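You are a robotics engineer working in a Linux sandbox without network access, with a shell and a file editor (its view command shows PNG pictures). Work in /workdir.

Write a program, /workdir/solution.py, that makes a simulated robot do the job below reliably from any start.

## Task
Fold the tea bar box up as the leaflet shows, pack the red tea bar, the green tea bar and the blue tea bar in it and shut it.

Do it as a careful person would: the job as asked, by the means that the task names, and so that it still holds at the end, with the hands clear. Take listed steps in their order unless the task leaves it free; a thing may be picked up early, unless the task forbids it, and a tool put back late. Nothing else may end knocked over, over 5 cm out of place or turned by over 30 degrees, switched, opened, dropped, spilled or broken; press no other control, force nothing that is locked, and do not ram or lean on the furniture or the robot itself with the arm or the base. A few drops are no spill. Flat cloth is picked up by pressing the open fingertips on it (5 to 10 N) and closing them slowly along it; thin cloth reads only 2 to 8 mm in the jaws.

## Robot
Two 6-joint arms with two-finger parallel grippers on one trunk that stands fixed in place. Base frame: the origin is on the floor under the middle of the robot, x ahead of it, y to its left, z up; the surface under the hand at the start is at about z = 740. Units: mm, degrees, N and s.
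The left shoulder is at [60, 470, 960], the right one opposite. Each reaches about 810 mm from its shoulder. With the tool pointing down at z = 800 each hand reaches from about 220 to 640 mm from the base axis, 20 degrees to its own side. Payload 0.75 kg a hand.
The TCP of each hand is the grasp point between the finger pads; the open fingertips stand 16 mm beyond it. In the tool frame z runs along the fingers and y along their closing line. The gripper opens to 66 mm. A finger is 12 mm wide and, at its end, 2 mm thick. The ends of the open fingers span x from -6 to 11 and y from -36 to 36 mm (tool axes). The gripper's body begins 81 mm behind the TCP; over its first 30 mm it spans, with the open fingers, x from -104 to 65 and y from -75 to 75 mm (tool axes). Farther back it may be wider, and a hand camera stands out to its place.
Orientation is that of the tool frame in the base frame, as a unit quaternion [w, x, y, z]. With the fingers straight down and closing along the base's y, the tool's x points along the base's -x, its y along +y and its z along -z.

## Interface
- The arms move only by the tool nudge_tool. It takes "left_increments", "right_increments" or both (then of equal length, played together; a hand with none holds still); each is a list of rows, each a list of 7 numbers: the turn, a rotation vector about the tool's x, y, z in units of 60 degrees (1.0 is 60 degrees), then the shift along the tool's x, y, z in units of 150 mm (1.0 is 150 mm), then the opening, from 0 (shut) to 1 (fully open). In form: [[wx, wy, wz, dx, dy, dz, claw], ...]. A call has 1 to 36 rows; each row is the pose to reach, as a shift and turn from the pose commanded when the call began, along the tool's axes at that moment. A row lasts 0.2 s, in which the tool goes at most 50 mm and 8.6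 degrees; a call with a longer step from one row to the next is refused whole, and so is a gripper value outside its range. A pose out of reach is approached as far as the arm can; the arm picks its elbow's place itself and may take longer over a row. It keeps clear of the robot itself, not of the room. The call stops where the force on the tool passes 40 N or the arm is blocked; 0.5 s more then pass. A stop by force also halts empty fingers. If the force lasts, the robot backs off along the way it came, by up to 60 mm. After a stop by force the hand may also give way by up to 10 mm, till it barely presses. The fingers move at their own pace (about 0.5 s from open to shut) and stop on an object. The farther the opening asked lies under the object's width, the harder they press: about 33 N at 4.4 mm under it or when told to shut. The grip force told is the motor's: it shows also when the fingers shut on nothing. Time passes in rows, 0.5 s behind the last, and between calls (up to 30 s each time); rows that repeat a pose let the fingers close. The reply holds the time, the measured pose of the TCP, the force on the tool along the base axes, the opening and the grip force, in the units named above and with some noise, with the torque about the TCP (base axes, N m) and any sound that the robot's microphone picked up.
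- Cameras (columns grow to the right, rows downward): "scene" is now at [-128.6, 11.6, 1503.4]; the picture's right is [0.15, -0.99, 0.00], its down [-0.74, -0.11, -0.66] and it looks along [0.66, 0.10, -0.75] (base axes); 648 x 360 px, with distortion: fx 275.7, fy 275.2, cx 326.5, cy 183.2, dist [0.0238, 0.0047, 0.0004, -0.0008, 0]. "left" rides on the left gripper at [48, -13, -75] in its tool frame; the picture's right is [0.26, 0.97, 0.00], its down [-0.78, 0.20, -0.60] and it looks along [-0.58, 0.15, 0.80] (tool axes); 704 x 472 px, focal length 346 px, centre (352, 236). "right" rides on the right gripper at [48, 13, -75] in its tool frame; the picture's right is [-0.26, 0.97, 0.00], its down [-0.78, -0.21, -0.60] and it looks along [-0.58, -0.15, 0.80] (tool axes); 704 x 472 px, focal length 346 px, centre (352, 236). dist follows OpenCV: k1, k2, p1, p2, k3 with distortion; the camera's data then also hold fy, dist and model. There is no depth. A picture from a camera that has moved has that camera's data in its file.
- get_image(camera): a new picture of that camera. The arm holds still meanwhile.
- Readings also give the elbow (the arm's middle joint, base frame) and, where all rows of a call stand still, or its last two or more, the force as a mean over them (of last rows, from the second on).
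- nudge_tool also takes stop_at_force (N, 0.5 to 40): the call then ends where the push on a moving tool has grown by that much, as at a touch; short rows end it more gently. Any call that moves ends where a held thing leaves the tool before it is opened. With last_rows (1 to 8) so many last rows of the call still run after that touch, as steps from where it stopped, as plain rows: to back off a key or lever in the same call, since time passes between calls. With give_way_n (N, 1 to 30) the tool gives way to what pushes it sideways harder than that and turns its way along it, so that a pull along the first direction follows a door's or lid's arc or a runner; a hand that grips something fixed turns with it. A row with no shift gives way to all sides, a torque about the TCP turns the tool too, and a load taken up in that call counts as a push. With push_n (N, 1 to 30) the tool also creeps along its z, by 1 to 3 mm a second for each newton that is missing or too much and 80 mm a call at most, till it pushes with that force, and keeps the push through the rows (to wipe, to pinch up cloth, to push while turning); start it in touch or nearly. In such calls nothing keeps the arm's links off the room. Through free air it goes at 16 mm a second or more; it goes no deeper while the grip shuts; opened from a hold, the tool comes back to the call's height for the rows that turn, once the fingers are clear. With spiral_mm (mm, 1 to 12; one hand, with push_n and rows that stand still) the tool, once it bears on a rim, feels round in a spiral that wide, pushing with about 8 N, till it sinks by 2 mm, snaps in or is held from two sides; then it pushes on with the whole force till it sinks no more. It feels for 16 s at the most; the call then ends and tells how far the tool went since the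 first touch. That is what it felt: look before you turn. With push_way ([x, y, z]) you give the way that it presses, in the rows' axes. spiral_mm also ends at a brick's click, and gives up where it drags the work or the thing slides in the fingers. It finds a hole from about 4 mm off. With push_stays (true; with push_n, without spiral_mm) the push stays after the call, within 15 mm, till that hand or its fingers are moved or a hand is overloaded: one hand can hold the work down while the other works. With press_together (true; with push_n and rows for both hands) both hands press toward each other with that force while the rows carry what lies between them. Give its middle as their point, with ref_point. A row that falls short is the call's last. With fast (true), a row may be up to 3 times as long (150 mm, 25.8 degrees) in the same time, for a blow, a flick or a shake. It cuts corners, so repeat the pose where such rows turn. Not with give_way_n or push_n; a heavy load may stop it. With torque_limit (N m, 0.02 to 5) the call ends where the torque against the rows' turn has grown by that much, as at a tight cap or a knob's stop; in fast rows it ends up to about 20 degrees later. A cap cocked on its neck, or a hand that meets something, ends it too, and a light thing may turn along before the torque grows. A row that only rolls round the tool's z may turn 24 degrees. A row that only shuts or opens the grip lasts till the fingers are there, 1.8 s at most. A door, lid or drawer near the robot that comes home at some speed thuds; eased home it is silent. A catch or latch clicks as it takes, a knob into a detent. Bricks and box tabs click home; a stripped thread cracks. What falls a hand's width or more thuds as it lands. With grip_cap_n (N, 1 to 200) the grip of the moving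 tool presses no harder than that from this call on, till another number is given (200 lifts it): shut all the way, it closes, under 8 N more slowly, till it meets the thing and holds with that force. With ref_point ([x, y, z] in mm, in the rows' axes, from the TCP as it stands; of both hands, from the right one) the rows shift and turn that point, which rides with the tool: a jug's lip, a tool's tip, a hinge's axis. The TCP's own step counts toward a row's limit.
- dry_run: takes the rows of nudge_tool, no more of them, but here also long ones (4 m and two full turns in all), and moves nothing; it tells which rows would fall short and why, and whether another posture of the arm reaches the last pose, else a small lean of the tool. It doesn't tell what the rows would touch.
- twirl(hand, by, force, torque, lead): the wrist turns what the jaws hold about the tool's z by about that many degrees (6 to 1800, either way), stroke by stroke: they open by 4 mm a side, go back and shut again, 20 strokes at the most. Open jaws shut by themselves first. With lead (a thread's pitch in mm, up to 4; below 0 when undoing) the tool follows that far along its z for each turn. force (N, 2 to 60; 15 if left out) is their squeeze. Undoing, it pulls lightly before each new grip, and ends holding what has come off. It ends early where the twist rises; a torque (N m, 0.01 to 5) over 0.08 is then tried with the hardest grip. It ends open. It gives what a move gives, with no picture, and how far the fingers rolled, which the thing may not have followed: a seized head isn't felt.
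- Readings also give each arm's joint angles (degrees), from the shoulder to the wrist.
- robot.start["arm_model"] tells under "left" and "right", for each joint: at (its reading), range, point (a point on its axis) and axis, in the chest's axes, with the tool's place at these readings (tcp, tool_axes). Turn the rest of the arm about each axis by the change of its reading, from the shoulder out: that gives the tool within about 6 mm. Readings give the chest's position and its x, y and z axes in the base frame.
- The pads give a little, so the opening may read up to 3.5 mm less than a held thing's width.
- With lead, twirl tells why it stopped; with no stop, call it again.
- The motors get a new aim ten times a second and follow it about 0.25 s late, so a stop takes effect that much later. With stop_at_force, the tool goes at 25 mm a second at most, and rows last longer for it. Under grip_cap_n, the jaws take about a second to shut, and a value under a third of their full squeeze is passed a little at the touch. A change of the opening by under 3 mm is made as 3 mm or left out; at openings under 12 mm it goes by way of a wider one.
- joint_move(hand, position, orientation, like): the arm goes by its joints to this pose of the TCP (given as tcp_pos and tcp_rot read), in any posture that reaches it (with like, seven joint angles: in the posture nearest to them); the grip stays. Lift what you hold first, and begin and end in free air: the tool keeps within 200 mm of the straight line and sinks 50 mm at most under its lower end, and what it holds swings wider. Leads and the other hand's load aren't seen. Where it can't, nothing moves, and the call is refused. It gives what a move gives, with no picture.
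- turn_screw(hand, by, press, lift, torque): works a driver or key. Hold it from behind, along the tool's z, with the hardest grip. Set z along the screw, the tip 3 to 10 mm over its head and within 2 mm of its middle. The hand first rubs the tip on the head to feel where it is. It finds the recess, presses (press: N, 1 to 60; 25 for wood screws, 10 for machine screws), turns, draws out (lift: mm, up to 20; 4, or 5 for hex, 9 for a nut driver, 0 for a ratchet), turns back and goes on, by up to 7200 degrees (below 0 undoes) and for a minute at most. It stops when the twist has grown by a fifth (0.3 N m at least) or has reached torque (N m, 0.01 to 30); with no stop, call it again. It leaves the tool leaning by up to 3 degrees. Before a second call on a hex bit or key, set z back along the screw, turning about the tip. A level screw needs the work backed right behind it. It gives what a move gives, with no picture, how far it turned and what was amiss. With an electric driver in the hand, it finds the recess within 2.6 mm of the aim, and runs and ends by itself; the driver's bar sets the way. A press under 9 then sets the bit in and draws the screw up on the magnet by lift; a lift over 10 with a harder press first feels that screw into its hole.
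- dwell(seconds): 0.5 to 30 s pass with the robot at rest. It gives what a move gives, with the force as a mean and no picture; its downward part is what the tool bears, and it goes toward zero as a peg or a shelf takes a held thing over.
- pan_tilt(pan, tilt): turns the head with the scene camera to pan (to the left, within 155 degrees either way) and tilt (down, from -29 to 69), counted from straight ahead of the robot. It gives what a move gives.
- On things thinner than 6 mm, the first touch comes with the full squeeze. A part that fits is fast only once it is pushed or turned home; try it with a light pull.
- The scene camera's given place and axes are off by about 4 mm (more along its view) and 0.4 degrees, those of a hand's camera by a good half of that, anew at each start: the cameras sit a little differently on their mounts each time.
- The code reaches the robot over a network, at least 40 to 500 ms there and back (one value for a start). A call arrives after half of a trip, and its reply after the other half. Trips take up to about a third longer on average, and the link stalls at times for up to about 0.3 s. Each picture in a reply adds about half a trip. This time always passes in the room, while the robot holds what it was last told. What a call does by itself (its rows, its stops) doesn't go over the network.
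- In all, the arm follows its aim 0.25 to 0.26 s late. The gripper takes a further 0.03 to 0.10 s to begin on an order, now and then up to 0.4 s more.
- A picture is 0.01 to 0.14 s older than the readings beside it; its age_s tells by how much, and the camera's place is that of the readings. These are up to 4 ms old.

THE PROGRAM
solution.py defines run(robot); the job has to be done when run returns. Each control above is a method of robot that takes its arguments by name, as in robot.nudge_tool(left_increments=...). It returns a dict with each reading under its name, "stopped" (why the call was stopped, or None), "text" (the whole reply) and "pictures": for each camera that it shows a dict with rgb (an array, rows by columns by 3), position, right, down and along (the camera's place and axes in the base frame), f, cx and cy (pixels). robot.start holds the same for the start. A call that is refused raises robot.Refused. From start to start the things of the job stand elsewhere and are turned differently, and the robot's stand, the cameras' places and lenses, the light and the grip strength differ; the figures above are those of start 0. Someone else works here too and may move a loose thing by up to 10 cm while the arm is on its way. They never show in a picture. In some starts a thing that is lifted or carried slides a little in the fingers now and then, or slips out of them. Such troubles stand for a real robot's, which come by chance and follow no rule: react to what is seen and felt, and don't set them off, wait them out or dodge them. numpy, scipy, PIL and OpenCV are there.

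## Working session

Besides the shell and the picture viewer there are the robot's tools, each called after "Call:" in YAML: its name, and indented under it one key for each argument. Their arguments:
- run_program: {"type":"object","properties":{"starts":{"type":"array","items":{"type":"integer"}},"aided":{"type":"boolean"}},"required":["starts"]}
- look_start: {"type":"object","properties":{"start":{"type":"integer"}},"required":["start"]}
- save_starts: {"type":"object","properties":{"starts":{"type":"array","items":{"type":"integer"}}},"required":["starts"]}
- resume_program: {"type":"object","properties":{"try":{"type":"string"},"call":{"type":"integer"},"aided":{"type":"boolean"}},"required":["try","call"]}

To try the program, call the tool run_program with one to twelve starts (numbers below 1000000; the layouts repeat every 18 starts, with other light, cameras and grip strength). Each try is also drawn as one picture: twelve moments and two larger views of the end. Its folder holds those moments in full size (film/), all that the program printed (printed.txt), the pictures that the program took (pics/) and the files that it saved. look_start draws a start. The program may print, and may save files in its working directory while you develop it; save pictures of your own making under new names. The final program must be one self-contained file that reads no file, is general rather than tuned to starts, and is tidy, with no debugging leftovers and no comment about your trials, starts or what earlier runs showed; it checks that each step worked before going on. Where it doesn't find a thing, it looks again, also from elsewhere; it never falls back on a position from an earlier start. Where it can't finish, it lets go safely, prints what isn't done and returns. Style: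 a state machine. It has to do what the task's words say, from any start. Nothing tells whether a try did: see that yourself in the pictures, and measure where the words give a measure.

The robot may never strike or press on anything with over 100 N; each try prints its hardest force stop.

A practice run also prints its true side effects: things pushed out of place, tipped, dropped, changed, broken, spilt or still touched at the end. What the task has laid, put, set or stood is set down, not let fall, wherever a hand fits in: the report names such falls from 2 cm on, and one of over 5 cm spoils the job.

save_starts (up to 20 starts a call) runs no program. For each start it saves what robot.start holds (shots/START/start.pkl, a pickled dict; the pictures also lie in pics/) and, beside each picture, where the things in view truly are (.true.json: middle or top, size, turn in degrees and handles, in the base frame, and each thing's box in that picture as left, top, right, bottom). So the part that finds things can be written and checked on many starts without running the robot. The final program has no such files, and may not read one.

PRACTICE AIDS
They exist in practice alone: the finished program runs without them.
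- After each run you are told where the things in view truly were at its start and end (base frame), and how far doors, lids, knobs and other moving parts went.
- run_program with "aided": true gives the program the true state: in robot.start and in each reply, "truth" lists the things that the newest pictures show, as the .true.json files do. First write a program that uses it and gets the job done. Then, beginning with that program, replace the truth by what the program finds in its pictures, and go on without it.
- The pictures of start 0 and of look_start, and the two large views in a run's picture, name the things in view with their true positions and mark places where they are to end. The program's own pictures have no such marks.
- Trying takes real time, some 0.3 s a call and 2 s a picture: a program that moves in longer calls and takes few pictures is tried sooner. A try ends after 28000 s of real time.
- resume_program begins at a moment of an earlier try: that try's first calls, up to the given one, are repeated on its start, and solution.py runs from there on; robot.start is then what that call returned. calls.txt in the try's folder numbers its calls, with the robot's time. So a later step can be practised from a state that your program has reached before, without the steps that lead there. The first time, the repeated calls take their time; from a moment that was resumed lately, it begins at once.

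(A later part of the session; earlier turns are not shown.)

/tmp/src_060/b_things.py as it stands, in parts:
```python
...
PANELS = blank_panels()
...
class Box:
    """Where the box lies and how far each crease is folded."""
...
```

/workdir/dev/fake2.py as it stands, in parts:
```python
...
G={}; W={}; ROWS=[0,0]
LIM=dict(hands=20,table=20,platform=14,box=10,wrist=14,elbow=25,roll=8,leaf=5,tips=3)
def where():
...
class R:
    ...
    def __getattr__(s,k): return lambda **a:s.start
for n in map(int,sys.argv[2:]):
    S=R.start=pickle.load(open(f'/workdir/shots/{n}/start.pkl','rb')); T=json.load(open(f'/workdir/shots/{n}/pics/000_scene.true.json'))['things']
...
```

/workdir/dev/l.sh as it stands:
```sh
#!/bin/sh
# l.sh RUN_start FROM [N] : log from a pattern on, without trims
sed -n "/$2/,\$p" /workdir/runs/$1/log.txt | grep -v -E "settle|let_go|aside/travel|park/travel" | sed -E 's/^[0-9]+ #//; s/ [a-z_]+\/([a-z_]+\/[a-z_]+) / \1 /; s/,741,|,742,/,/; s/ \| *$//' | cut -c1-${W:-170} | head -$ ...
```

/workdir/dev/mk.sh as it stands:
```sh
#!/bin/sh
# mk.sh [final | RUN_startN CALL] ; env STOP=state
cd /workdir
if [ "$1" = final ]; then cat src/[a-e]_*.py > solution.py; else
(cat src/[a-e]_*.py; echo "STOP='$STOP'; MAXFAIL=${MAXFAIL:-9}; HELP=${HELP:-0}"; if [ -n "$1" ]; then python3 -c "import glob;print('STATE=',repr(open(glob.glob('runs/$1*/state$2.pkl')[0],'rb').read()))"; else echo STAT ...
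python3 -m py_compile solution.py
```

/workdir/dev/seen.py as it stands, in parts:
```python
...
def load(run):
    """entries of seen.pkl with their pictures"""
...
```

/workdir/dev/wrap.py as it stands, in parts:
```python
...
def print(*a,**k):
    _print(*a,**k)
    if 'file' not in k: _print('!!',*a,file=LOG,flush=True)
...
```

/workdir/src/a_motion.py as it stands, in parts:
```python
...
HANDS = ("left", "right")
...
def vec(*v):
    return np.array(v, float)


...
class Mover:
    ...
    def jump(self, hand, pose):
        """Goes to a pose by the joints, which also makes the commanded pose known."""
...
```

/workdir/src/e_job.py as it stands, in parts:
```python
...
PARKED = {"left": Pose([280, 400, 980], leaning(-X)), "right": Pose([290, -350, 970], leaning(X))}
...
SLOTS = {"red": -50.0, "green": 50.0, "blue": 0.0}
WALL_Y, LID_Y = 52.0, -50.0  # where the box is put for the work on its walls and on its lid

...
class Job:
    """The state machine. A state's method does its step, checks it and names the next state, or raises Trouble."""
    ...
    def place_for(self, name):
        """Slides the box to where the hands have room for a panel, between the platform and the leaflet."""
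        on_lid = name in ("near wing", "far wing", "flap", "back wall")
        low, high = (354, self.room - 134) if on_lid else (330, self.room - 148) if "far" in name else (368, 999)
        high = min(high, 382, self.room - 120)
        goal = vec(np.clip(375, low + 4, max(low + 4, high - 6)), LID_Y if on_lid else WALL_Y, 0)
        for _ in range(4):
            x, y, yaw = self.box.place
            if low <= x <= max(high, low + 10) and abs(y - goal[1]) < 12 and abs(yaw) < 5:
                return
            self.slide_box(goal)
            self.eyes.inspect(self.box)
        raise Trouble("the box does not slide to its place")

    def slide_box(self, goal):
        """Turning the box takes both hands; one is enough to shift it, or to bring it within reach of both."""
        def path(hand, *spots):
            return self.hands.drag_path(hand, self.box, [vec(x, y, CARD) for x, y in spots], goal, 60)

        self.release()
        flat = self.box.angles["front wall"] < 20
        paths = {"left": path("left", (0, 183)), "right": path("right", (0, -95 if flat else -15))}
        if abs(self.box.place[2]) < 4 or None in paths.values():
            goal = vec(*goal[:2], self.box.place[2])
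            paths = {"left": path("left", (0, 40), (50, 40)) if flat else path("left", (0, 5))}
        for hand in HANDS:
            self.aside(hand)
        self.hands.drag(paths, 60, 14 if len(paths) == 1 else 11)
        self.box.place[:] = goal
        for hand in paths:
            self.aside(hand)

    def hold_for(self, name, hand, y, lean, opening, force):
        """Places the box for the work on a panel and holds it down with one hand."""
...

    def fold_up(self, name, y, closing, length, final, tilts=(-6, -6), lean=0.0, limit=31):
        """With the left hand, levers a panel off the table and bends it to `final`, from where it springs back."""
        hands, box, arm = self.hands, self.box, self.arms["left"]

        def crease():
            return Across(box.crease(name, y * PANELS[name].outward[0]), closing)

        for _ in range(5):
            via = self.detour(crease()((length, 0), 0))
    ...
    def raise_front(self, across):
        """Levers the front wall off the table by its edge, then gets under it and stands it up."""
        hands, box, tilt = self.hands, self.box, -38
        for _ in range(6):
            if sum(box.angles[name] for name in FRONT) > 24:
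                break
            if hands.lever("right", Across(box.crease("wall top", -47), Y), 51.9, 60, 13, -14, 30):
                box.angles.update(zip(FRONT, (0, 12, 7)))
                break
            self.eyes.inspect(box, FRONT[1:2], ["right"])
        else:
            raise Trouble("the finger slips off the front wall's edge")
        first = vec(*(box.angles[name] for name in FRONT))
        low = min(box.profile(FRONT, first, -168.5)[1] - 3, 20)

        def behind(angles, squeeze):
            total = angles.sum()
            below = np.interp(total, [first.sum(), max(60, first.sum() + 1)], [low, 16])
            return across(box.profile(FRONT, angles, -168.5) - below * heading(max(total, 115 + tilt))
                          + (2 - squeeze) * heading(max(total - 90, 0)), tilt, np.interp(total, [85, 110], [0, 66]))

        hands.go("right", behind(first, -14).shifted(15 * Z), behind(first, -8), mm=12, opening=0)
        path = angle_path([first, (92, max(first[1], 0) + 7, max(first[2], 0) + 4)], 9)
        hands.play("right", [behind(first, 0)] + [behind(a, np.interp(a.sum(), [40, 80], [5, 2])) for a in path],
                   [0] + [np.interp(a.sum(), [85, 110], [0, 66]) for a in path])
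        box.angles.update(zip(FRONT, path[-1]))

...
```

```bash
cd /workdir; tail -22 runs/061_start5/log.txt | cut -c1-330 | head -16; grep -h "out of reach" runs/*/log.txt | cut -c1-420 | head -5
```

```text
235 #140 place_for/slide_box/drag L(29,174,2) e(-4,0,-1) F(-5,1,8) w60 R(3,-99,2) e(-1,4,-1) F(1,4,13) w60 | box(373,50,742,2,0) 
237 #141 slide_box/drag/lift L(35,176,88) e(2,2,-2) F(0,0,-2) w60 | 
239 #142 slide_box/drag/lift R(5,-104,90) e(1,-1,0) F(-1,1,-2) w60 | box(373,47,742,2,0) 
241 #143 slide_box/aside/travel L(1,287,152) e(1,0,-2) F(1,-1,-1) w60 | 
243 #144 slide_box/aside/travel R(0,-240,135) e(0,-2,1) F(4,1,0) w60 | 
243 #145 SEE sides/hold_for/place_for [370.1  50.4   1.6] err[-2.5  3.1 -0.4] FS=76
247 #146 hold_for/press/approach R(1,-22,12) e(1,-2,2) F(-2,-2,2) w64 | 
248 #147 press/approach/settle R(0,-21,10) e(0,-1,0) F(-2,-2,1) w64 | 
250 #148 sides/hold_for/press R(0,-18,4) e(0,2,-1) F(3,4,19) w64 | 
251 #149 sides/hold_for/press R(0,-18,4) e(0,2,-1) F(2,2,28) w64 | 
251 #150 SEE sides/hold_for [369.5  49.5   1.9] err[-3.1  2.3 -0.1] FS=77/75
254 #151 lever/press/approach L(-108,34,14) e(0,0,0) F(0,-1,0) w66 R(1,-17,4) e(0,0,0) F(3,1,29) w64 |  left hand out of reach, approached as far as the arm can: row 13 (row 13: the arm would meet the robot's body; short by 5.0 mm and 0.0 degrees)
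!! sides: out of reach
256 #152 let_go L(-106,34,14) e(1,0,-1) F(0,0,1) w66 | 
258 #153 let_go/lift L(-107,38,104) e(0,4,-6) F(-1,0,-0) w66 | 
259 #154 let_go R(1,-18,4) e(0,0,0) F(1,2,4) w64 | 
6 above:  | box [-0.1 -0.1  1. ] yaw -0 tilt 0 | l tip [-140.3    8.2   38. ] e [-0.3 -1.8 23. ] F [-0.5 -0.3  0.6] w 0.0 | r tip [  8.2 -44.4  42. ] e [-1.8  0.6 27. ] F [0.1 0.8 1.4] w 0.0  left hand out of reach, approached as far as the arm can: row 5 (row 5: the arm would meet the robot's body; short by 7.0 mm and 0.0 degrees)
15 down 8:  | box [-0.1 -0.1  1. ] yaw -0 tilt 0 | l tip [-138.8    7.3   36.5] e [ 0.1 -2.5 29.2] F [-4.4  4.2  9.1] w 0.0  left hand out of reach, approached as far as the arm can: row 5 (row 5: the arm would meet the robot's body; short by 4.0 mm and 0.0 degrees)
69 #58 pinch landed d 15:  | box [ 0.8 -1.3  1. ] yaw 0 | l tip [-100.    -3.3    1.5] e [0. 0. 0.] F [-1.5  1.8 12.9] w 65.7  left hand out of reach, approached as far as the arm can: row 1 (row 1: the arm would meet the robot's body; short by 29.0 mm and 4.0 degrees)
70 #59 squeezed:  | box [ 0.8 -1.3  1. ] yaw 0 | l tip [-100.    -3.3    1.5] e [0. 0. 0.] F [-1.6  1.3 12.7] w 65.7  left hand out of reach, approached as far as the arm can: row 1 (row 1: the arm would meet the robot's body; short by 28.0 mm and 4.0 degrees)
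71 #60 rolled:  | box [ 1.8 -1.2  1. ] yaw 0 | l tip [-100.    -3.5    1.5] e [0. 0. 0.] F [-3.4  1.4 13.4] w 63.1  left hand out of reach, approached as far as the arm can: row 1 (row 1: the arm would meet the robot's body; short by 19.0 mm and 3.0 degrees)
```

```bash
cd /workdir; cat > /tmp/scan.py <<'EOF'
import sys
src=open('/workdir/dev/fake2.py').read(); exec(src[:src.index('for n in map')])
S=R.start=pickle.load(open('/workdir/shots/3/start.pkl','rb')); BARS={}; BARS0=[]; N=[]
LIM['platform']=22; LIM['elbow']=30
import itertools
def trial(place,f,angles={}):
    global job
    job=Job(R()); job.box=Box(place); job.box.angles.update(angles); job.room=600; W.clear(); job.place_for=lambda n:None
    for h in HANDS: job.hands.jump(h,PARKED[h])
    try: f(job)
    except Trouble as t: return str(t)
    o={}
    for k,v in W.items():
        for a,b in v.items(): o[a]=min(o.get(a,99),b)
    return o
EOF
cat > /tmp/s1.py <<'EOF'
exec(open('/tmp/scan.py').read())
for name,xs in(('near side',(360,370,380)),('far side',(380,390,400))):
  for t in(-6,-2,1):
    for x in xs:
        def f(j): j.hold_for(name,"right",-18,32,64,27); j.fold_up(name,34,-X,45,158,tilts=(t,-6),lean=12)
        print(name,t,x,trial([x,52,0],f))
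EOF
python3 /tmp/s1.py
```

```text
near side -6 360 {'platform': 3, 'hands': 18}
near side -6 370 {'platform': 13, 'hands': 18}
near side -6 380 {'hands': 18}
near side -2 360 {'platform': 10, 'hands': 18}
near side -2 370 {'hands': 18, 'platform': 20}
near side -2 380 {'hands': 18}
near side 1 360 {'platform': 15, 'hands': 18}
near side 1 370 {'hands': 18}
near side 1 380 {'hands': 18}
far side -6 380 {'hands': 19}
far side -6 390 the left hand can't reach [496.  88. 771.]
far side -6 400 the left hand can't reach [506.  88. 825.]
far side -2 380 {'hands': 18}
far side -2 390 {'hands': 18}
far side -2 400 {'hands': 18}
far side 1 380 {'hands': 18}
far side 1 390 {'hands': 18}
far side 1 400 {'hands': 18}
```

```bash
cd /workdir; python3 - <<'EOF'
p='src/e_job.py'; s=open(p).read()
s=s.replace("final, tilts=(-6, -6), lean=0.0, limit=31)","final, tilts=(1, -6), lean=0.0, limit=31)")
s=s.replace('''else (368, 999)
        high = min(high, 382, self.room - 120)
        goal = vec(np.clip(375,''','''else (370, 999)
        high = min(high, 392, self.room - 120)
        goal = vec(np.clip(382,''')
s=s.replace('51.9, 60, 13, -14, 30)','51.9, 60, 13, -6, 30)')
open(p,'w').write(s)
EOF
python3 dev/fake2.py all 4 2>&1 | head -30;  HELP=1 MAXFAIL=2 dev/mk.sh
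```

```text
== 4 The box is folded, packed and shut.
 room 560.0 [228, 1668] blue1[ 518. -218.  -51.]>[ 516. -244.  -51.] card2[404.  11.  -6.]>[382.  52.   0.] card1[382.  52.   0.]>[382. -50.   0.] green1[597. -99. -78.]>[ 604. -444.  -78.] (gap 22)
     sides/fold_up/lever/press/approach {'hands': 18}
     sides/fold_up/lever/press {'hands': 18}
     sides/fold_up/lever {'hands': 18}
     sides/fold_up {'hands': 18}
     front_wall/roll_front/follow {'hands': 14, 'box': 3}
     front_wall/roll_front {'hands': 17, 'box': 2}
     wings/fold_up/lever/press {'hands': 19}
     wings/fold_up/lever {'hands': 20}
     back_wall/raise_back/follow {'box': 8}
     back_wall/raise_back {'box': 2}
     shut/tuck_lid/approach {'tips': 2}
     shut/tuck_lid {'box': 1}
```

Call:
run_program:
  starts: [1,4,5,8,12,16]
  aided: true

```text
start 1: the program ran to its end; ended at 250 s after 166 calls; force stops 0; side effects: none; picture: runs/062_start1/film.png
truly, at the start (base frame, mm): tea bar box middle [388.0, 113.0, 741.0], turned 14.0 degrees; tea bar middle [267.0, -215.0, 749.0], turned -123.0 degrees; tea bar box inside top [388.0, 114.0, 743.0], turned 14.0 degrees; tea bar middle [510.0, -282.0, 749.0], turned 6.0 degrees; tea bar middle [485.0, -170.0, 749.0], turned 144.0 degrees; tea bar box left side middle [282.0, 86.0, 741.0], turned to 0.0 degrees (shut 90.0, open 0.0); tea bar box back wall middle [366.0, 204.0, 741.0], turned to -0.0 degrees (shut 90.0, open 0.0); tea bar box left back ear middle [260.0, 177.0, 741.0], turned to 0.0 degrees (shut 90.0, open 0.0); tea bar box front wall middle [411.0, 21.0, 741.0], turned to -0.0 degrees (shut 90.0, open 0.0); tea bar box left front ear middle [306.0, -7.0, 741.0], turned to -0.0 degrees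 (shut 90.0, open 0.0); tea bar box wall top middle [418.0, -4.0, 741.0], turned to -0.0 degrees (shut 90.0, open 0.0); tea bar box right side middle [494.0, 139.0, 741.0], turned to 0.0 degrees (shut 90.0, open 0.0); tea bar box inner wall middle [424.0, -28.0, 741.0], turned to 0.0 degrees (shut 90.0, open 0.0); tea bar box right back ear middle [471.0, 230.0, 741.0], turned to 0.0 degrees (shut 90.0, open 0.0); tea bar box lid middle [344.0, 291.0, 741.0], turned to -0.0 degrees (shut 90.0, open 0.0); tea bar box left lid wing middle [247.0, 269.0, 741.0], turned to 0.0 degrees (shut 90.0, open 0.0)
truly, at the end (base frame, mm): tea bar box middle [386.0, 55.0, 742.0], turned 2.0 degrees; tea bar middle [293.0, -242.0, 749.0], turned -123.0 degrees; tea bar box inside top [386.0, 57.0, 743.0], turned 2.0 degrees; tea bar middle [510.0, -282.0, 749.0], turned 6.0 degrees; tea bar middle [396.0, -242.0, 749.0], turned 144.0 degrees; tea bar box lid flap middle [376.0, 323.0, 742.0], turned to 0.0 degrees (shut 90.0, open 0.0); tea bar box left lid wing middle [280.0, 237.0, 742.0], turned to 0.1 degrees (shut 90.0, open 0.0); tea bar box lid middle [379.0, 238.0, 741.0], turned to 0.0 degrees (shut 90.0, open 0.0); tea bar box right lid wing middle [478.0, 245.0, 742.0], turned to 0.1 degrees (shut 90.0, open 0.0); tea bar box left back ear middle [274.0, 145.0, 742.0], turned to 0.0 degrees (shut 90.0, open 0.0); tea bar box back wall middle [382.0, 149.0, 741.0], turned to -0.0 degrees (shut 90.0, open 0.0); tea bar box inner wall middle [391.0, -90.0, 742.0], turned to 0.1 degrees (shut 90.0, open 0.0); tea bar box wall top middle [390.0, -65.0, 742.0], turned to -0.1 degrees (shut 90.0, open 0.0); tea bar box left front ear middle [281.0, -46.0, 742.0], turned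 to 0.0 degrees (shut 90.0, open 0.0); tea bar box front wall middle [389.0, -39.0, 742.0], turned to 0.0 degrees (shut 90.0, open 0.0); tea bar box right back ear middle [491.0, 153.0, 742.0], turned to 0.2 degrees (shut 90.0, open 0.0)
truly, parts that move: tea bar box left side turns from 90 (shut) to 0 (open) degrees: 0 at the start, 0 to 0 on the way, 0 at the end; tea bar box back wall turns from 90 (shut) to 0 (open) degrees: -0 at the start, -0.1 to -0 on the way, -0 at the end; tea bar box left back ear turns from 90 (shut) to 0 (open) degrees: 0 at the start, 0 to 0 on the way, 0 at the end; tea bar box front wall turns from 90 (shut) to 0 (open) degrees: -0 at the start, -0 to -0 on the way, 0 at the end; tea bar box left front ear turns from 90 (shut) to 0 (open) degrees: -0 at the start, -0 to -0 on the way, 0 at the end; tea bar box wall top turns from 90 (shut) to 0 (open) degrees: -0 at the start, -0.1 to -0 on the way, -0.1 at the end; tea bar box right side turns from 90 (shut) to 0 (open) degrees: 0 at the start, 0 to 0 on the way, 0 at the end; tea bar box inner wall turns from 90 (shut) to 0 (open) degrees: 0 at the start, 0 to 0.1 on the way, 0.1 at the end
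sides: the finger slips off the far side's edge
sides: the finger slips off the far side's edge

start 4: the program ran to its end; ended at 276 s after 168 calls; force stops 0; side effects: none; picture: runs/062_start4/film.png
truly, at the start (base frame, mm): tea bar box middle [404.0, 11.0, 741.0], turned -6.0 degrees; tea bar middle [405.0, -271.0, 749.0], turned 91.0 degrees; tea bar box inside top [405.0, 13.0, 743.0], turned -6.0 degrees; tea bar middle [597.0, -99.0, 749.0], turned -78.0 degrees; tea bar middle [518.0, -218.0, 749.0], turned -51.0 degrees; tea bar box left back ear middle [305.0, 115.0, 741.0], turned to 0.0 degrees (shut 90.0, open 0.0); tea bar box back wall middle [414.0, 105.0, 741.0], turned to -0.0 degrees (shut 90.0, open 0.0); tea bar box left side middle [296.0, 22.0, 741.0], turned to 0.0 degrees (shut 90.0, open 0.0); tea bar box left lid wing middle [325.0, 206.0, 741.0], turned to 0.0 degrees (shut 90.0, open 0.0); tea bar box lid middle [423.0, 193.0, 741.0], turned to -0.0 degrees (shut 90.0, open 0.0); tea bar box left front ear middle [286.0, -75.0, 741.0], turned to -0.0 degrees (shut 90.0, open 0.0); tea bar box front wall middle [395.0, -83.0, 741.0], turned to -0.0 degrees (shut 90.0, open 0.0); tea bar box right back ear middle [522.0, 93.0, 741.0], turned to 0.0 degrees (shut 90.0, open 0.0); tea bar box right side middle [513.0, 0.0, 741.0], turned to 0.0 degrees (shut 90.0, open 0.0); tea bar box right lid wing middle [522.0, 186.0, 741.0], turned to 0.0 degrees (shut 90.0, open 0.0); tea bar box lid flap middle [431.0, 277.0, 741.0], turned to 0.0 degrees (shut 90.0, open 0.0)
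truly, at the end (base frame, mm): tea bar box middle [386.0, 45.0, 742.0], turned 0.0 degrees; tea bar middle [405.0, -271.0, 749.0], turned 91.0 degrees; tea bar box inside top [386.0, 47.0, 743.0], turned 0.0 degrees; tea bar middle [597.0, -99.0, 749.0], turned -78.0 degrees; tea bar middle [522.0, -242.0, 749.0], turned -51.0 degrees; tea bar box lid flap middle [387.0, 313.0, 742.0], turned to 0.0 degrees (shut 90.0, open 0.0); tea bar box left lid wing middle [288.0, 231.0, 742.0], turned to 0.0 degrees (shut 90.0, open 0.0); tea bar box lid middle [387.0, 228.0, 741.0], turned to 0.0 degrees (shut 90.0, open 0.0); tea bar box inner wall middle [386.0, -101.0, 742.0], turned to 0.1 degrees (shut 90.0, open 0.0); tea bar box left back ear middle [277.0, 139.0, 742.0], turned to 0.0 degrees (shut 90.0, open 0.0); tea bar box right lid wing middle [485.0, 231.0, 742.0], turned to 0.1 degrees (shut 90.0, open 0.0); tea bar box wall top middle [386.0, -75.0, 742.0], turned to 0.0 degrees (shut 90.0, open 0.0); tea bar box back wall middle [386.0, 139.0, 741.0], turned to -0.0 degrees (shut 90.0, open 0.0); tea bar box left front ear middle [277.0, -51.0, 742.0], turned to 0.0 degrees (shut 90.0, open 0.0); tea bar box front wall middle [386.0, -49.0, 742.0], turned to 0.0 degrees (shut 90.0, open 0.0); tea bar box right back ear middle [495.0, 138.0, 742.0], turned to 0.2 degrees (shut 90.0, open 0.0)
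truly, parts that move: tea bar box left back ear turns from 90 (shut) to 0 (open) degrees: 0 at the start, 0 to 0 on the way, 0 at the end; tea bar box back wall turns from 90 (shut) to 0 (open) degrees: -0 at the start, -0 to -0 on the way, -0 at the end; tea bar box left side turns from 90 (shut) to 0 (open) degrees: 0 at the start, 0 to 0 on the way, 0 at the end; tea bar box left lid wing turns from 90 (shut) to 0 (open) degrees: 0 at the start, 0 to 0 on the way, 0 at the end; tea bar box lid turns from 90 (shut) to 0 (open) degrees: -0 at the start, -0 to -0 on the way, 0 at the end; tea bar box left front ear turns from 90 (shut) to 0 (open) degrees: -0 at the start, -0 to -0 on the way, 0 at the end; tea bar box front wall turns from 90 (shut) to 0 (open) degrees: -0 at the start, -0 to -0 on the way, 0 at the end; tea bar box right back ear turns from 90 (shut) to 0 (open) degrees: 0 at the start, 0 to 0.2 on the way, 0.2 at the end
sides: the finger slips off the far side's edge
sides: the finger slips off the far side's edge

start 5: the program ran to its end; ended at 284 s after 174 calls; force stops 0; side effects: none; picture: runs/062_start5/film.png
truly, at the start (base frame, mm): tea bar box middle [411.0, 59.0, 741.0], turned 30.0 degrees; tea bar middle [351.0, -287.0, 749.0], turned 29.0 degrees; tea bar box inside top [410.0, 61.0, 743.0], turned 30.0 degrees; tea bar middle [475.0, -225.0, 749.0], turned -150.0 degrees; tea bar middle [623.0, -276.0, 749.0], turned -62.0 degrees; tea bar box left side middle [316.0, 5.0, 741.0], turned to 0.0 degrees (shut 90.0, open 0.0); tea bar box back wall middle [364.0, 141.0, 741.0], turned to -0.0 degrees (shut 90.0, open 0.0); tea bar box left back ear middle [269.0, 86.0, 741.0], turned to 0.0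 degrees (shut 90.0, open 0.0); tea bar box front wall middle [457.0, -23.0, 741.0], turned to -0.0 degrees (shut 90.0, open 0.0); tea bar box left front ear middle [364.0, -79.0, 741.0], turned to -0.0 degrees (shut 90.0, open 0.0); tea bar box lid middle [319.0, 218.0, 741.0], turned to -0.0 degrees (shut 90.0, open 0.0); tea bar box wall top middle [470.0, -45.0, 741.0], turned to -0.0 degrees (shut 90.0, open 0.0); tea bar box left lid wing middle [232.0, 171.0, 741.0], turned to 0.0 degrees (shut 90.0, open 0.0); tea bar box right side middle [505.0, 113.0, 741.0], turned to 0.0 degrees (shut 90.0, open 0.0); tea bar box right back ear middle [458.0, 195.0, 741.0], turned to 0.0 degrees (shut 90.0, open 0.0); tea bar box inner wall middle [483.0, -67.0, 741.0], turned to 0.0 degrees (shut 90.0, open 0.0)
truly, at the end (base frame, mm): tea bar box middle [384.0, 44.0, 742.0], turned 1.0 degrees; tea bar middle [351.0, -287.0, 749.0], turned 29.0 degrees; tea bar box inside top [384.0, 46.0, 743.0], turned 1.0 degrees; tea bar middle [475.0, -225.0, 749.0], turned -150.0 degrees; tea bar middle [623.0, -276.0, 749.0], turned -62.0 degrees; tea bar box lid flap middle [382.0, 312.0, 742.0], turned to 0.1 degrees (shut 90.0, open 0.0); tea bar box left lid wing middle [284.0, 230.0, 742.0], turned to 0.1 degrees (shut 90.0, open 0.0); tea bar box lid middle [382.0, 228.0, 742.0], turned to 0.0 degrees (shut 90.0, open 0.0); tea bar box right lid wing middle [481.0, 231.0, 742.0], turned to 0.1 degrees (shut 90.0, open 0.0); tea bar box left back ear middle [274.0, 137.0, 742.0], turned to 0.0 degrees (shut 90.0, open 0.0); tea bar box inner wall middle [386.0, -101.0, 742.0], turned to 0.1 degrees (shut 90.0, open 0.0); tea bar box back wall middle [383.0, 139.0, 742.0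], turned to -0.0 degrees (shut 90.0, open 0.0); tea bar box wall top middle [385.0, -76.0, 742.0], turned to -0.1 degrees (shut 90.0, open 0.0); tea bar box left front ear middle [276.0, -53.0, 742.0], turned to 0.0 degrees (shut 90.0, open 0.0); tea bar box front wall middle [385.0, -50.0, 742.0], turned to 0.1 degrees (shut 90.0, open 0.0); tea bar box right back ear middle [492.0, 139.0, 742.0], turned to 0.2 degrees (shut 90.0, open 0.0)
truly, parts that move: tea bar box left side turns from 90 (shut) to 0 (open) degrees: 0 at the start, 0 to 0 on the way, 0 at the end; tea bar box back wall turns from 90 (shut) to 0 (open) degrees: -0 at the start, -0 to -0 on the way, -0 at the end; tea bar box left back ear turns from 90 (shut) to 0 (open) degrees: 0 at the start, 0 to 0 on the way, 0 at the end; tea bar box front wall turns from 90 (shut) to 0 (open) degrees: -0 at the start, -0 to 0.1 on the way, 0.1 at the end; tea bar box left front ear turns from 90 (shut) to 0 (open) degrees: -0 at the start, -0 to -0 on the way, 0 at the end; tea bar box lid turns from 90 (shut) to 0 (open) degrees: -0 at the start, -0 to -0 on the way, 0 at the end; tea bar box wall top turns from 90 (shut) to 0 (open) degrees: -0 at the start, -0.2 to -0 on the way, -0.1 at the end; tea bar box left lid wing turns from 90 (shut) to 0 (open) degrees: 0 at the start, 0 to 0.1 on the way, 0.1 at the end
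sides: the finger slips off the far side's edge
sides: the finger slips off the far side's edge

start 8: the program ran to its end; ended at 290 s after 191 calls; force stops 0; side effects: none; picture: runs/062_start8/film.png
truly, at the start (base frame, mm): tea bar box middle [472.0, 231.0, 741.0], turned 12.0 degrees; tea bar middle [298.0, -79.0, 749.0], turned 153.0 degrees; tea bar box inside top [472.0, 233.0, 743.0], turned 12.0 degrees; tea bar middle [396.0, -75.0, 749.0], turned 69.0 degrees; tea bar middle [509.0, -235.0, 749.0], turned -148.0 degrees; tea bar box left front ear middle [385.0, 114.0, 741.0], turned to -0.0 degrees (shut 90.0, open 0.0); tea bar box left side middle [365.0, 209.0, 741.0], turned to 0.0 degrees (shut 90.0, open 0.0); tea bar box inner wall middle [502.0, 89.0, 741.0], turned to 0.0 degrees (shut 90.0, open 0.0); tea bar box wall top middle [497.0, 114.0, 741.0], turned to -0.0 degrees (shut 90.0, open 0.0); tea bar box left back ear middle [346.0, 301.0, 741.0], turned to 0.0 degrees (shut 90.0, open 0.0); tea bar box front wall middle [491.0, 139.0, 741.0], turned to -0.0 degrees (shut 90.0, open 0.0); tea bar box back wall middle [453.0, 324.0, 741.0], turned to -0.0 degrees (shut 90.0, open 0.0); tea bar box left lid wing middle [337.0, 393.0, 741.0], turned to 0.0 degrees (shut 90.0, open 0.0); tea bar box right side middle [579.0, 254.0, 741.0], turned to 0.0 degrees (shut 90.0, open 0.0); tea bar box right front ear middle [598.0, 159.0, 741.0], turned to -0.0 degrees (shut 90.0, open 0.0); tea bar box lid middle [434.0, 411.0, 741.0], turned to 0.0 degrees (shut 90.0, open 0.0)
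truly, at the end (base frame, mm): tea bar box middle [384.0, 58.0, 742.0], turned 1.0 degrees; tea bar middle [298.0, -238.0, 749.0], turned 153.0 degrees; tea bar box inside top [384.0, 59.0, 743.0], turned 1.0 degrees; tea bar middle [402.0, -292.0, 749.0], turned 69.0 degrees; tea bar middle [509.0, -235.0, 749.0], turned -148.0 degrees; tea bar box lid flap middle [377.0, 325.0, 742.0], turned to 0.0 degrees (shut 90.0, open 0.0); tea bar box left lid wing middle [280.0, 241.0, 742.0], turned to 0.1 degrees (shut 90.0, open 0.0); tea bar box lid middle [379.0, 241.0, 741.0], turned to 0.0 degrees (shut 90.0, open 0.0); tea bar box left back ear middle [273.0, 148.0, 742.0], turned to 0.1 degrees (shut 90.0, open 0.0); tea bar box right lid wing middle [478.0, 246.0, 742.0], turned to 0.0 degrees (shut 90.0, open 0.0); tea bar box back wall middle [381.0, 152.0, 741.0], turned to -0.0 degrees (shut 90.0, open 0.0); tea bar box inner wall middle [388.0, -88.0, 742.0], turned to 0.1 degrees (shut 90.0, open 0.0); tea bar box wall top middle [387.0, -63.0, 742.0], turned to -0.1 degrees (shut 90.0, open 0.0); tea bar box left front ear middle [277.0, -42.0, 742.0], turned to 0.0 degrees (shut 90.0, open 0.0); tea bar box front wall middle [386.0, -37.0, 742.0], turned to 0.0 degrees (shut 90.0, open 0.0); tea bar box right back ear middle [490.0, 154.0, 742.0], turned to 0.2 degrees (shut 90.0, open 0.0)
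truly, parts that move: tea bar box left front ear turns from 90 (shut) to 0 (open) degrees: -0 at the start, -0 to -0 on the way, 0 at the end; tea bar box left side turns from 90 (shut) to 0 (open) degrees: 0 at the start, 0 to 0.1 on the way, 0.1 at the end; tea bar box inner wall turns from 90 (shut) to 0 (open) degrees: 0 at the start, 0 to 0.1 on the way, 0.1 at the end; tea bar box wall top turns from 90 (shut) to 0 (open) degrees: -0 at the start, -0.1 to -0 on the way, -0.1 at the end; tea bar box left back ear turns from 90 (shut) to 0 (open) degrees: 0 at the start, 0 to 0.1 on the way, 0.1 at the end; tea bar box front wall turns from 90 (shut) to 0 (open) degrees: -0 at the start, -0 to -0 on the way, 0 at the end; tea bar box back wall turns from 90 (shut) to 0 (open) degrees: -0 at the start, -0 to -0 on the way, -0 at the end; tea bar box left lid wing turns from 90 (shut) to 0 (open) degrees: 0 at the start, 0 to 0.1 on the way, 0.1 at the end
sides: the finger slips off the far side's edge
sides: the finger slips off the far side's edge

start 12: the program ran to its end; ended at 241 s after 139 calls; force stops 0; side effects: none; picture: runs/062_start12/film.png
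truly, at the start (base frame, mm): tea bar box middle [347.0, 116.0, 741.0], turned -2.0 degrees; tea bar middle [232.0, -123.0, 749.0], turned 3.0 degrees; tea bar box inside top [347.0, 117.0, 743.0], turned -2.0 degrees; tea bar middle [384.0, -225.0, 749.0], turned 9.0 degrees; tea bar middle [487.0, -205.0, 749.0], turned -107.0 degrees; tea bar box left front ear middle [234.0, 24.0, 741.0], turned to -0.0 degrees (shut 90.0, open 0.0); tea bar box front wall middle [343.0, 21.0, 741.0], turned to -0.0 degrees (shut 90.0, open 0.0); tea bar box wall top middle [341.0, -4.0, 741.0], turned to -0.0 degrees (shut 90.0, open 0.0); tea bar box left side middle [237.0, 120.0, 741.0], turned to 0.0 degrees (shut 90.0, open 0.0); tea bar box inner wall middle [340.0, -30.0, 741.0], turned to 0.0 degrees (shut 90.0, open 0.0); tea bar box right front ear middle [451.0, 14.0, 741.0], turned to -0.0 degrees (shut 90.0, open 0.0); tea bar box left back ear middle [242.0, 214.0, 741.0], turned to 0.0 degrees (shut 90.0, open 0.0); tea bar box back wall middle [351.0, 210.0, 741.0], turned to -0.0 degrees (shut 90.0, open 0.0); tea bar box right side middle [456.0, 111.0, 741.0], turned to 0.0 degrees (shut 90.0, open 0.0); seconds bin middle [780.0, -310.0, 770.0], turned -93.0 degrees; tea bar box right back ear middle [459.0, 205.0, 741.0], turned to 0.0 degrees (shut 90.0, open 0.0)
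truly, at the end (base frame, mm): tea bar box middle [387.0, 52.0, 742.0], turned -1.0 degrees; tea bar middle [337.0, -311.0, 749.0], turned 3.0 degrees; tea bar box inside top [387.0, 54.0, 743.0], turned -1.0 degrees; tea bar middle [395.0, -225.0, 749.0], turned 12.0 degrees; tea bar middle [494.0, -252.0, 749.0], turned -107.0 degrees; tea bar box lid flap middle [390.0, 320.0, 741.0], turned to 0.0 degrees (shut 90.0, open 0.0); tea bar box left lid wing middle [290.0, 239.0, 742.0], turned to 0.0 degrees (shut 90.0, open 0.0); tea bar box lid middle [389.0, 235.0, 741.0], turned to 0.0 degrees (shut 90.0, open 0.0); tea bar box left back ear middle [279.0, 147.0, 742.0], turned to 0.1 degrees (shut 90.0, open 0.0); tea bar box right lid wing middle [488.0, 237.0, 742.0], turned to 0.0 degrees (shut 90.0, open 0.0); tea bar box inner wall middle [385.0, -94.0, 742.0], turned to -0.0 degrees (shut 90.0, open 0.0); tea bar box back wall middle [388.0, 146.0, 742.0], turned to -0.0 degrees (shut 90.0, open 0.0); tea bar box wall top middle [385.0, -68.0, 742.0], turned to -0.0 degrees (shut 90.0, open 0.0); tea bar box left front ear middle [277.0, -44.0, 742.0], turned to 0.1 degrees (shut 90.0, open 0.0); tea bar box front wall middle [386.0, -42.0, 742.0], turned to 0.1 degrees (shut 90.0, open 0.0); tea bar box right back ear middle [497.0, 144.0, 742.0], turned to 1.1 degrees (shut 90.0, open 0.0)
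truly, parts that move: tea bar box left front ear turns from 90 (shut) to 0 (open) degrees: -0 at the start, -0 to 0.1 on the way, 0.1 at the end; tea bar box front wall turns from 90 (shut) to 0 (open) degrees: -0 at the start, -0 to 0.1 on the way, 0.1 at the end; tea bar box wall top turns from 90 (shut) to 0 (open) degrees: -0 at the start, -0 to -0 on the way, -0 at the end; tea bar box left side turns from 90 (shut) to 0 (open) degrees: 0 at the start, 0 to 0.1 on the way, 0.1 at the end; tea bar box inner wall turns from 90 (shut) to 0 (open) degrees: 0 at the start, 0 to 0 on the way, -0 at the end; tea bar box right front ear turns from 90 (shut) to 0 (open) degrees: -0 at the start, -0 to -0 on the way, 0 at the end; tea bar box left back ear turns from 90 (shut) to 0 (open) degrees: 0 at the start, 0 to 0.1 on the way, 0.1 at the end; tea bar box back wall turns from 90 (shut) to 0 (open) degrees: -0 at the start, -0 to -0 on the way, -0 at the end
sides: the far side stands at 2 degrees only
sides: the finger slips off the far side's edge

start 16: the program ran to its end; ended at 302 s after 186 calls; force stops 0; side effects: none; picture: runs/062_start16/film.png
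truly, at the start (base frame, mm): tea bar box middle [370.0, 164.0, 741.0], turned 16.0 degrees; tea bar middle [289.0, -91.0, 749.0], turned -22.0 degrees; tea bar box inside top [369.0, 166.0, 743.0], turned 16.0 degrees; tea bar middle [456.0, -191.0, 749.0], turned 135.0 degrees; tea bar middle [571.0, -163.0, 749.0], turned -160.0 degrees; tea bar box back wall middle [343.0, 255.0, 741.0], turned to -0.0 degrees (shut 90.0, open 0.0); tea bar box inner wall middle [410.0, 24.0, 741.0], turned to 0.0 degrees (shut 90.0, open 0.0); tea bar box right side middle [475.0, 195.0, 741.0], turned to 0.0 degrees (shut 90.0, open 0.0); tea bar box right back ear middle [448.0, 284.0, 741.0], turned to 0.0 degrees (shut 90.0, open 0.0); tea bar box left side middle [265.0, 134.0, 741.0], turned to 0.0 degrees (shut 90.0, open 0.0); tea bar box left back ear middle [239.0, 224.0, 741.0], turned to 0.0 degrees (shut 90.0, open 0.0); tea bar box front wall middle [396.0, 74.0, 741.0], turned to -0.0 degrees (shut 90.0, open 0.0); tea bar box wall top middle [403.0, 49.0, 741.0], turned to -0.0 degrees (shut 90.0, open 0.0); tea bar box lid middle [319.0, 340.0, 741.0], turned to 0.0 degrees (shut 90.0, open 0.0); tea bar box left front ear middle [292.0, 41.0, 741.0], turned to -0.0 degrees (shut 90.0, open 0.0); tea bar box right front ear middle [501.0, 102.0, 741.0], turned to -0.0 degrees (shut 90.0, open 0.0)
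truly, at the end (base frame, mm): tea bar box middle [387.0, 56.0, 742.0], turned 0.0 degrees; tea bar middle [298.0, -239.0, 749.0], turned -22.0 degrees; tea bar box inside top [387.0, 57.0, 743.0], turned 0.0 degrees; tea bar middle [450.0, -246.0, 749.0], turned 135.0 degrees; tea bar middle [570.0, -270.0, 749.0], turned -160.0 degrees; tea bar box lid flap middle [385.0, 323.0, 742.0], turned to 0.0 degrees (shut 90.0, open 0.0); tea bar box left lid wing middle [287.0, 241.0, 742.0], turned to 0.1 degrees (shut 90.0, open 0.0); tea bar box lid middle [385.0, 239.0, 742.0], turned to 0.0 degrees (shut 90.0, open 0.0); tea bar box left back ear middle [277.0, 148.0, 742.0], turned to 0.0 degrees (shut 90.0, open 0.0); tea bar box right lid wing middle [484.0, 242.0, 742.0], turned to 0.0 degrees (shut 90.0, open 0.0); tea bar box back wall middle [386.0, 150.0, 742.0], turned to -0.0 degrees (shut 90.0, open 0.0); tea bar box inner wall middle [388.0, -90.0, 742.0], turned to -0.0 degrees (shut 90.0, open 0.0); tea bar box wall top middle [388.0, -65.0, 742.0], turned to 0.0 degrees (shut 90.0, open 0.0); tea bar box left front ear middle [278.0, -42.0, 742.0], turned to 0.0 degrees (shut 90.0, open 0.0); tea bar box front wall middle [387.0, -39.0, 742.0], turned to 0.0 degrees (shut 90.0, open 0.0); tea bar box right back ear middle [495.0, 150.0, 742.0], turned to 0.1 degrees (shut 90.0, open 0.0)
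truly, parts that move: tea bar box back wall turns from 90 (shut) to 0 (open) degrees: -0 at the start, -0.1 to -0 on the way, -0 at the end; tea bar box inner wall turns from 90 (shut) to 0 (open) degrees: 0 at the start, 0 to 0.1 on the way, -0 at the end; tea bar box right side turns from 90 (shut) to 0 (open) degrees: 0 at the start, 0 to 0 on the way, 0 at the end; tea bar box right back ear turns from 90 (shut) to 0 (open) degrees: 0 at the start, 0 to 0.1 on the way, 0.1 at the end; tea bar box left side turns from 90 (shut) to 0 (open) degrees: 0 at the start, 0 to 0 on the way, 0 at the end; tea bar box left back ear turns from 90 (shut) to 0 (open) degrees: 0 at the start, 0 to 0 on the way, 0 at the end; tea bar box front wall turns from 90 (shut) to 0 (open) degrees: -0 at the start, -0 to -0 on the way, 0 at the end; tea bar box wall top turns from 90 (shut) to 0 (open) degrees: -0 at the start, -0.1 to -0 on the way, 0 at the end
sliding the red bar: the right hand did not touch down where it should
sides: the finger slips off the far side's edge
sides: the finger slips off the far side's edge
```

```bash
cd /workdir; for s in 1 12; do W=150 dev/l.sh 062_start$s "STATE sides" 60 | grep -E "lever|SEE" | sed -E 's/ R\([-0-9,]+\) e\([-0-9,]+\) F(\([-0-9,]+\)) w[0-9]+( \||$)/ RF\1\2/' | head -16; done; grep -n -i -E "finger|tip|pad" dev/exp.py | cut -c1-240 | head
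```

```text
69 SEE sides/hold_for [382.8  58.3   1.8] err[-3.4  1.1  0.3]
72 lever/press L(104,36,2) e(0,-1,3) F(-1,1,19) w66 RF(3,5,23)
73 lever/press L(104,36,2) e(0,-1,3) F(-3,3,14) w66 RF(3,2,26)
74 fold_up/lever L(96,36,2) e(-2,-1,3) F(12,1,15) w64 RF(-5,2,23)
75 fold_up/lever L(42,21,11) e(-44,-16,-19) F(3,-3,-1) w66 RF(-3,0,28)
76 fold_up/lever L(106,39,55) e(2,2,0) F(-3,3,0) w66 RF(1,2,27)
78 SEE sides/fold_up [382.9  57.6   1.7] err[-3.3  1.  -0. ] FS=-3/0
81 lever/press L(106,33,3) e(2,-3,3) F(2,-2,13) w65 RF(2,3,26)
82 fold_up/lever L(97,34,2) e(-2,-3,3) F(13,1,15) w64 RF(-4,2,26)
83 fold_up/lever L(44,17,12) e(-41,-19,-18) F(3,-3,-1) w66 RF(-3,4,24)
84 fold_up/lever L(105,41,54) e(1,4,0) F(-4,3,1) w66 RF(2,4,25)
86 SEE sides/fold_up [382.7  57.5   1.7] err[-3.3  0.9  0. ]
88 lever/press L(104,37,2) e(0,0,3) F(-2,3,18) w66 RF(5,5,22)
89 lever/press L(104,37,2) e(0,0,3) F(-1,3,16) w66 RF(1,3,25)
90 fold_up/lever L(96,35,2) e(-2,-1,3) F(10,5,14) w65 RF(-4,3,23)
91 fold_up/lever L(38,13,13) e(-48,-23,-17) F(3,-4,-1) w66 RF(-5,1,27)
73 SEE sides/hold_for [391.1  53.7  -1.7] err[ 1.1  0.3 -0.1]
75 lever/press L(104,37,4) e(0,0,4) F(-4,4,18) w66 RF(3,8,24)
76 lever/press L(104,37,3) e(0,0,4) F(-5,4,14) w66 RF(2,5,26)
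77 fold_up/lever L(96,36,3) e(-2,0,4) F(5,7,14) w66 RF(-2,6,24)
78 fold_up/lever L(107,36,14) e(1,0,1) F(-4,2,1) w66 RF(2,4,27)
79 SEE sides/fold_up [390.7  53.7  -1.8] err[ 0.9  0.3 -0.1] FS=15/-0
84 SEE sides/check_fold [391.   52.7  -1.9] err[ 1.2 -0.3 -0. ] FS=2/0 FFE=-30
95 SEE sides/hold_for [391.1  53.3  -1.9] err[ 1.3 -0.3 -0.2] FS=2/0
97 lever/press L(105,35,4) e(0,-1,5) F(-1,2,15) w66 RF(2,6,28)
98 fold_up/lever L(99,36,3) e(0,0,4) F(14,1,13) w63 RF(-3,4,29)
99 fold_up/lever L(51,21,10) e(-34,-16,-21) F(4,-3,-1) w66 RF(-2,3,28)
100 fold_up/lever L(106,36,56) e(2,-1,1) F(-3,3,1) w66 RF(3,4,30)
102 SEE sides/fold_up [390.7  52.1  -2.1] err[ 1.1 -1.3 -0.2]
104 lever/press L(106,39,4) e(2,2,4) F(-1,2,20) w66 RF(3,6,26)
105 lever/press L(106,38,4) e(2,2,4) F(-3,4,15) w66 RF(4,5,28)
106 fold_up/lever L(100,38,3) e(1,2,4) F(7,3,12) w64 RF(-4,4,26)
31:        a=m.arms[h]; s+=f" | {h[0]} tip {inv@(a.pose@(TIP*Z))} e {inv.R@(a.pose@(TIP*Z)-a.target@(TIP*Z))} F {inv.R@a.force} w {a.width}"
```

```bash
cd /workdir; python3 - <<'EOF'
p='src/e_job.py'; s=open(p).read()
s=s.replace("final, tilts=(1, -6), lean=0.0, limit=31)","final, tilts=(-6, -6), lean=0.0, limit=31)")
s=s.replace('51.9, 60, 13, -6, 30)','51.9, 60, 13, -14, 30)')
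open(p,'w').write(s)
EOF
cat > /tmp/s1.py <<'EOF'
exec(open('/tmp/scan.py').read())
LIM['hands']=10; LIM['box']=0; LIM['elbow']=22
up={'far side':88,'near side':88}; ea={k:-30 for k in PANELS if 'ear' in k.split()}
def only(j,keep,other):
    for k in other: j.box.angles[k]=99
for y in(52,68,84):
  for x in(372,384,396):
    o=[]
    for yaw in(-4,5):
      for st,A in(('sides',{}),('front_ears',{**up,**ea}),('back_ears',{**up,**ea,'near front ear':82,'far front ear':82}),('front_wall',{**up,**{k:88 for k in ea}})):
        r=trial([x,y,yaw],lambda j:getattr(j,st)(),A)
        if r: o.append((st,yaw,r[4:] if isinstance(r,str) else r))
    print(y,x,*o)
EOF
timeout 560 python3 /tmp/s1.py; ls runs/062_start1/state*
```

```text
52 372 ('sides', -4, {'platform': 17}) ('front_ears', -4, {'platform': 16}) ('sides', 5, {'platform': 10}) ('back_ears', 5, {'platform': 13})
52 384 ('sides', -4, "left hand can't reach [493.  81. 789.]")
52 396 ('sides', -4, "left hand can't reach [505.  81. 825.]")
68 372 ('sides', -4, {'platform': 17}) ('front_ears', -4, {'platform': 16}) ('sides', 5, {'platform': 10}) ('back_ears', 5, {'platform': 13})
68 384
68 396 ('sides', -4, "left hand can't reach [505.  97. 789.]") ('front_ears', 5, "right hand can't reach [473.  30. 771.]")
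84 372 ('sides', -4, {'platform': 17}) ('front_ears', -4, {'platform': 16}) ('sides', 5, {'platform': 10}) ('front_ears', 5, "right hand can't reach [450.  50. 771.]") ('back_ears', 5, {'platform': 13})
84 384 ('front_ears', 5, "right hand can't reach [460.  41. 771.]")
84 396 ('front_ears', 5, "right hand can't reach [471.  30. 771.]")
runs/062_start1/state114.pkl
runs/062_start1/state165.pkl
runs/062_start1/state18.pkl
runs/062_start1/state31.pkl
runs/062_start1/state64.pkl
```

```bash
cd /workdir; python3 - <<'EOF'
p='src/e_job.py'; s=open(p).read()
a=s.index('        on_lid = name in'); b=s.index('        for _ in range(4):\n            x, y, yaw')
s=s[:a]+'''        if name in ("near wing", "far wing", "flap", "back wall"):
            low, high, level = 354, min(388, self.room - 134), LID_Y
        elif "far" in name:
            low, high, level = 330, min(388, self.room - 148), WALL_Y
        else:
            low, high, level = 379 if "near" in name else 365, min(396, self.room - 120), WALL_Y
        goal = vec(np.clip(382, low + 6, max(low + 6, high - 6)), level, 0)
'''+s[b:]
s=s.replace("if low <= x <= max(high, low + 10) and abs(y - goal[1]) < 12 and abs(yaw) < 5:","if low <= x <= max(high, low + 12) and abs(y - level) < 11 and abs(yaw) < 4.5:")
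s=s.replace("WALL_Y, LID_Y = 52.0,","WALL_Y, LID_Y = 66.0,").replace("if abs(self.box.place[2]) < 4 or None","if abs(self.box.place[2]) < 3 or None")
open(p,'w').write(s)
EOF
HELP=1 MAXFAIL=1 dev/mk.sh 062_start1 64
```

```text
(no output)
```

Call:
resume_program:
  try: "062_start1"
  call: 64
  aided: true

```text
start 1: the program ran to its end; ended at 310 s after 130 calls; force stops 0; side effects: none; picture: runs/063_start1/film.png
truly, at the start (base frame, mm): tea bar box middle [388.0, 113.0, 741.0], turned 14.0 degrees; tea bar middle [267.0, -215.0, 749.0], turned -123.0 degrees; tea bar box inside top [388.0, 114.0, 743.0], turned 14.0 degrees; tea bar middle [510.0, -282.0, 749.0], turned 6.0 degrees; tea bar middle [485.0, -170.0, 749.0], turned 144.0 degrees; tea bar box left side middle [282.0, 86.0, 741.0], turned to 0.0 degrees (shut 90.0, open 0.0); tea bar box back wall middle [366.0, 204.0, 741.0], turned to -0.0 degrees (shut 90.0, open 0.0); tea bar box left back ear middle [260.0, 177.0, 741.0], turned to 0.0 degrees (shut 90.0, open 0.0); tea bar box front wall middle [411.0, 21.0, 741.0], turned to -0.0 degrees (shut 90.0, open 0.0); tea bar box left front ear middle [306.0, -7.0, 741.0], turned to -0.0 degrees (shut 90.0, open 0.0); tea bar box wall top middle [418.0, -4.0, 741.0], turned to -0.0 degrees (shut 90.0, open 0.0); tea bar box right side middle [494.0, 139.0, 741.0], turned to 0.0 degrees (shut 90.0, open 0.0); tea bar box inner wall middle [424.0, -28.0, 741.0], turned to 0.0 degrees (shut 90.0, open 0.0); tea bar box right back ear middle [471.0, 230.0, 741.0], turned to 0.0 degrees (shut 90.0, open 0.0); tea bar box lid middle [344.0, 291.0, 741.0], turned to -0.0 degrees (shut 90.0, open 0.0); tea bar box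 left lid wing middle [247.0, 269.0, 741.0], turned to 0.0 degrees (shut 90.0, open 0.0)
truly, at the end (base frame, mm): tea bar box middle [364.0, 27.0, 742.0], turned 3.0 degrees; tea bar middle [293.0, -242.0, 749.0], turned -123.0 degrees; tea bar box inside top [364.0, 29.0, 743.0], turned 3.0 degrees; tea bar middle [510.0, -282.0, 749.0], turned 6.0 degrees; tea bar middle [396.0, -242.0, 749.0], turned 144.0 degrees; tea bar box lid flap middle [351.0, 295.0, 742.0], turned to 1.0 degrees (shut 90.0, open 0.0); tea bar box left lid wing middle [256.0, 208.0, 742.0], turned to 0.3 degrees (shut 90.0, open 0.0); tea bar box lid middle [355.0, 210.0, 742.0], turned to 0.2 degrees (shut 90.0, open 0.0); tea bar box right lid wing middle [454.0, 218.0, 742.0], turned to 1.3 degrees (shut 90.0, open 0.0); tea bar box inner wall middle [368.0, -56.0, 796.0], turned to 74.2 degrees (shut 90.0, open 0.0); tea bar box front wall middle [369.0, -58.0, 759.0], turned to 51.8 degrees (shut 90.0, open 0.0); tea bar box back wall middle [360.0, 121.0, 742.0], turned to -0.2 degrees (shut 90.0, open 0.0); tea bar box left back ear middle [298.0, 92.0, 766.0], turned to 90.0 degrees (shut 90.0, open 0.0); tea bar box right back ear middle [423.0, 97.0, 765.0], turned to 93.8 degrees (shut 90.0, open 0.0); tea bar box left side middle [276.0, 23.0, 764.0], turned to 86.1 degrees (shut 90.0, open 0.0)
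truly, parts that move: tea bar box left side turns from 90 (shut) to 0 (open) degrees: 0 at the start, 0 to 154.8 on the way, 86.1 at the end; tea bar box back wall turns from 90 (shut) to 0 (open) degrees: -0 at the start, -1.3 to 13.2 on the way, -0.2 at the end; tea bar box left back ear turns from 90 (shut) to 0 (open) degrees: 0 at the start, -54.6 to 172 on the way, 90 at the end; tea bar box front wall turns from 90 (shut) to 0 (open) degrees: -0 at the start, -0.1 to 91.7 on the way, 51.8 at the end; tea bar box left front ear turns from 90 (shut) to 0 (open) degrees: -0 at the start, -54.7 to 156.7 on the way, 84.3 at the end; tea bar box wall top turns from 90 (shut) to 0 (open) degrees: -0 at the start, -0.1 to 49.8 on the way, 19.6 at the end; tea bar box right side turns from 90 (shut) to 0 (open) degrees: 0 at the start, 0 to 154.6 on the way, 89.4 at the end; tea bar box inner wall turns from 90 (shut) to 0 (open) degrees: 0 at the start, 0 to 127.3 on the way, 74.2 at the end
front_wall: stopped in row 8 (right hand): the arm was blocked; the commanded pose is now the measured one
```

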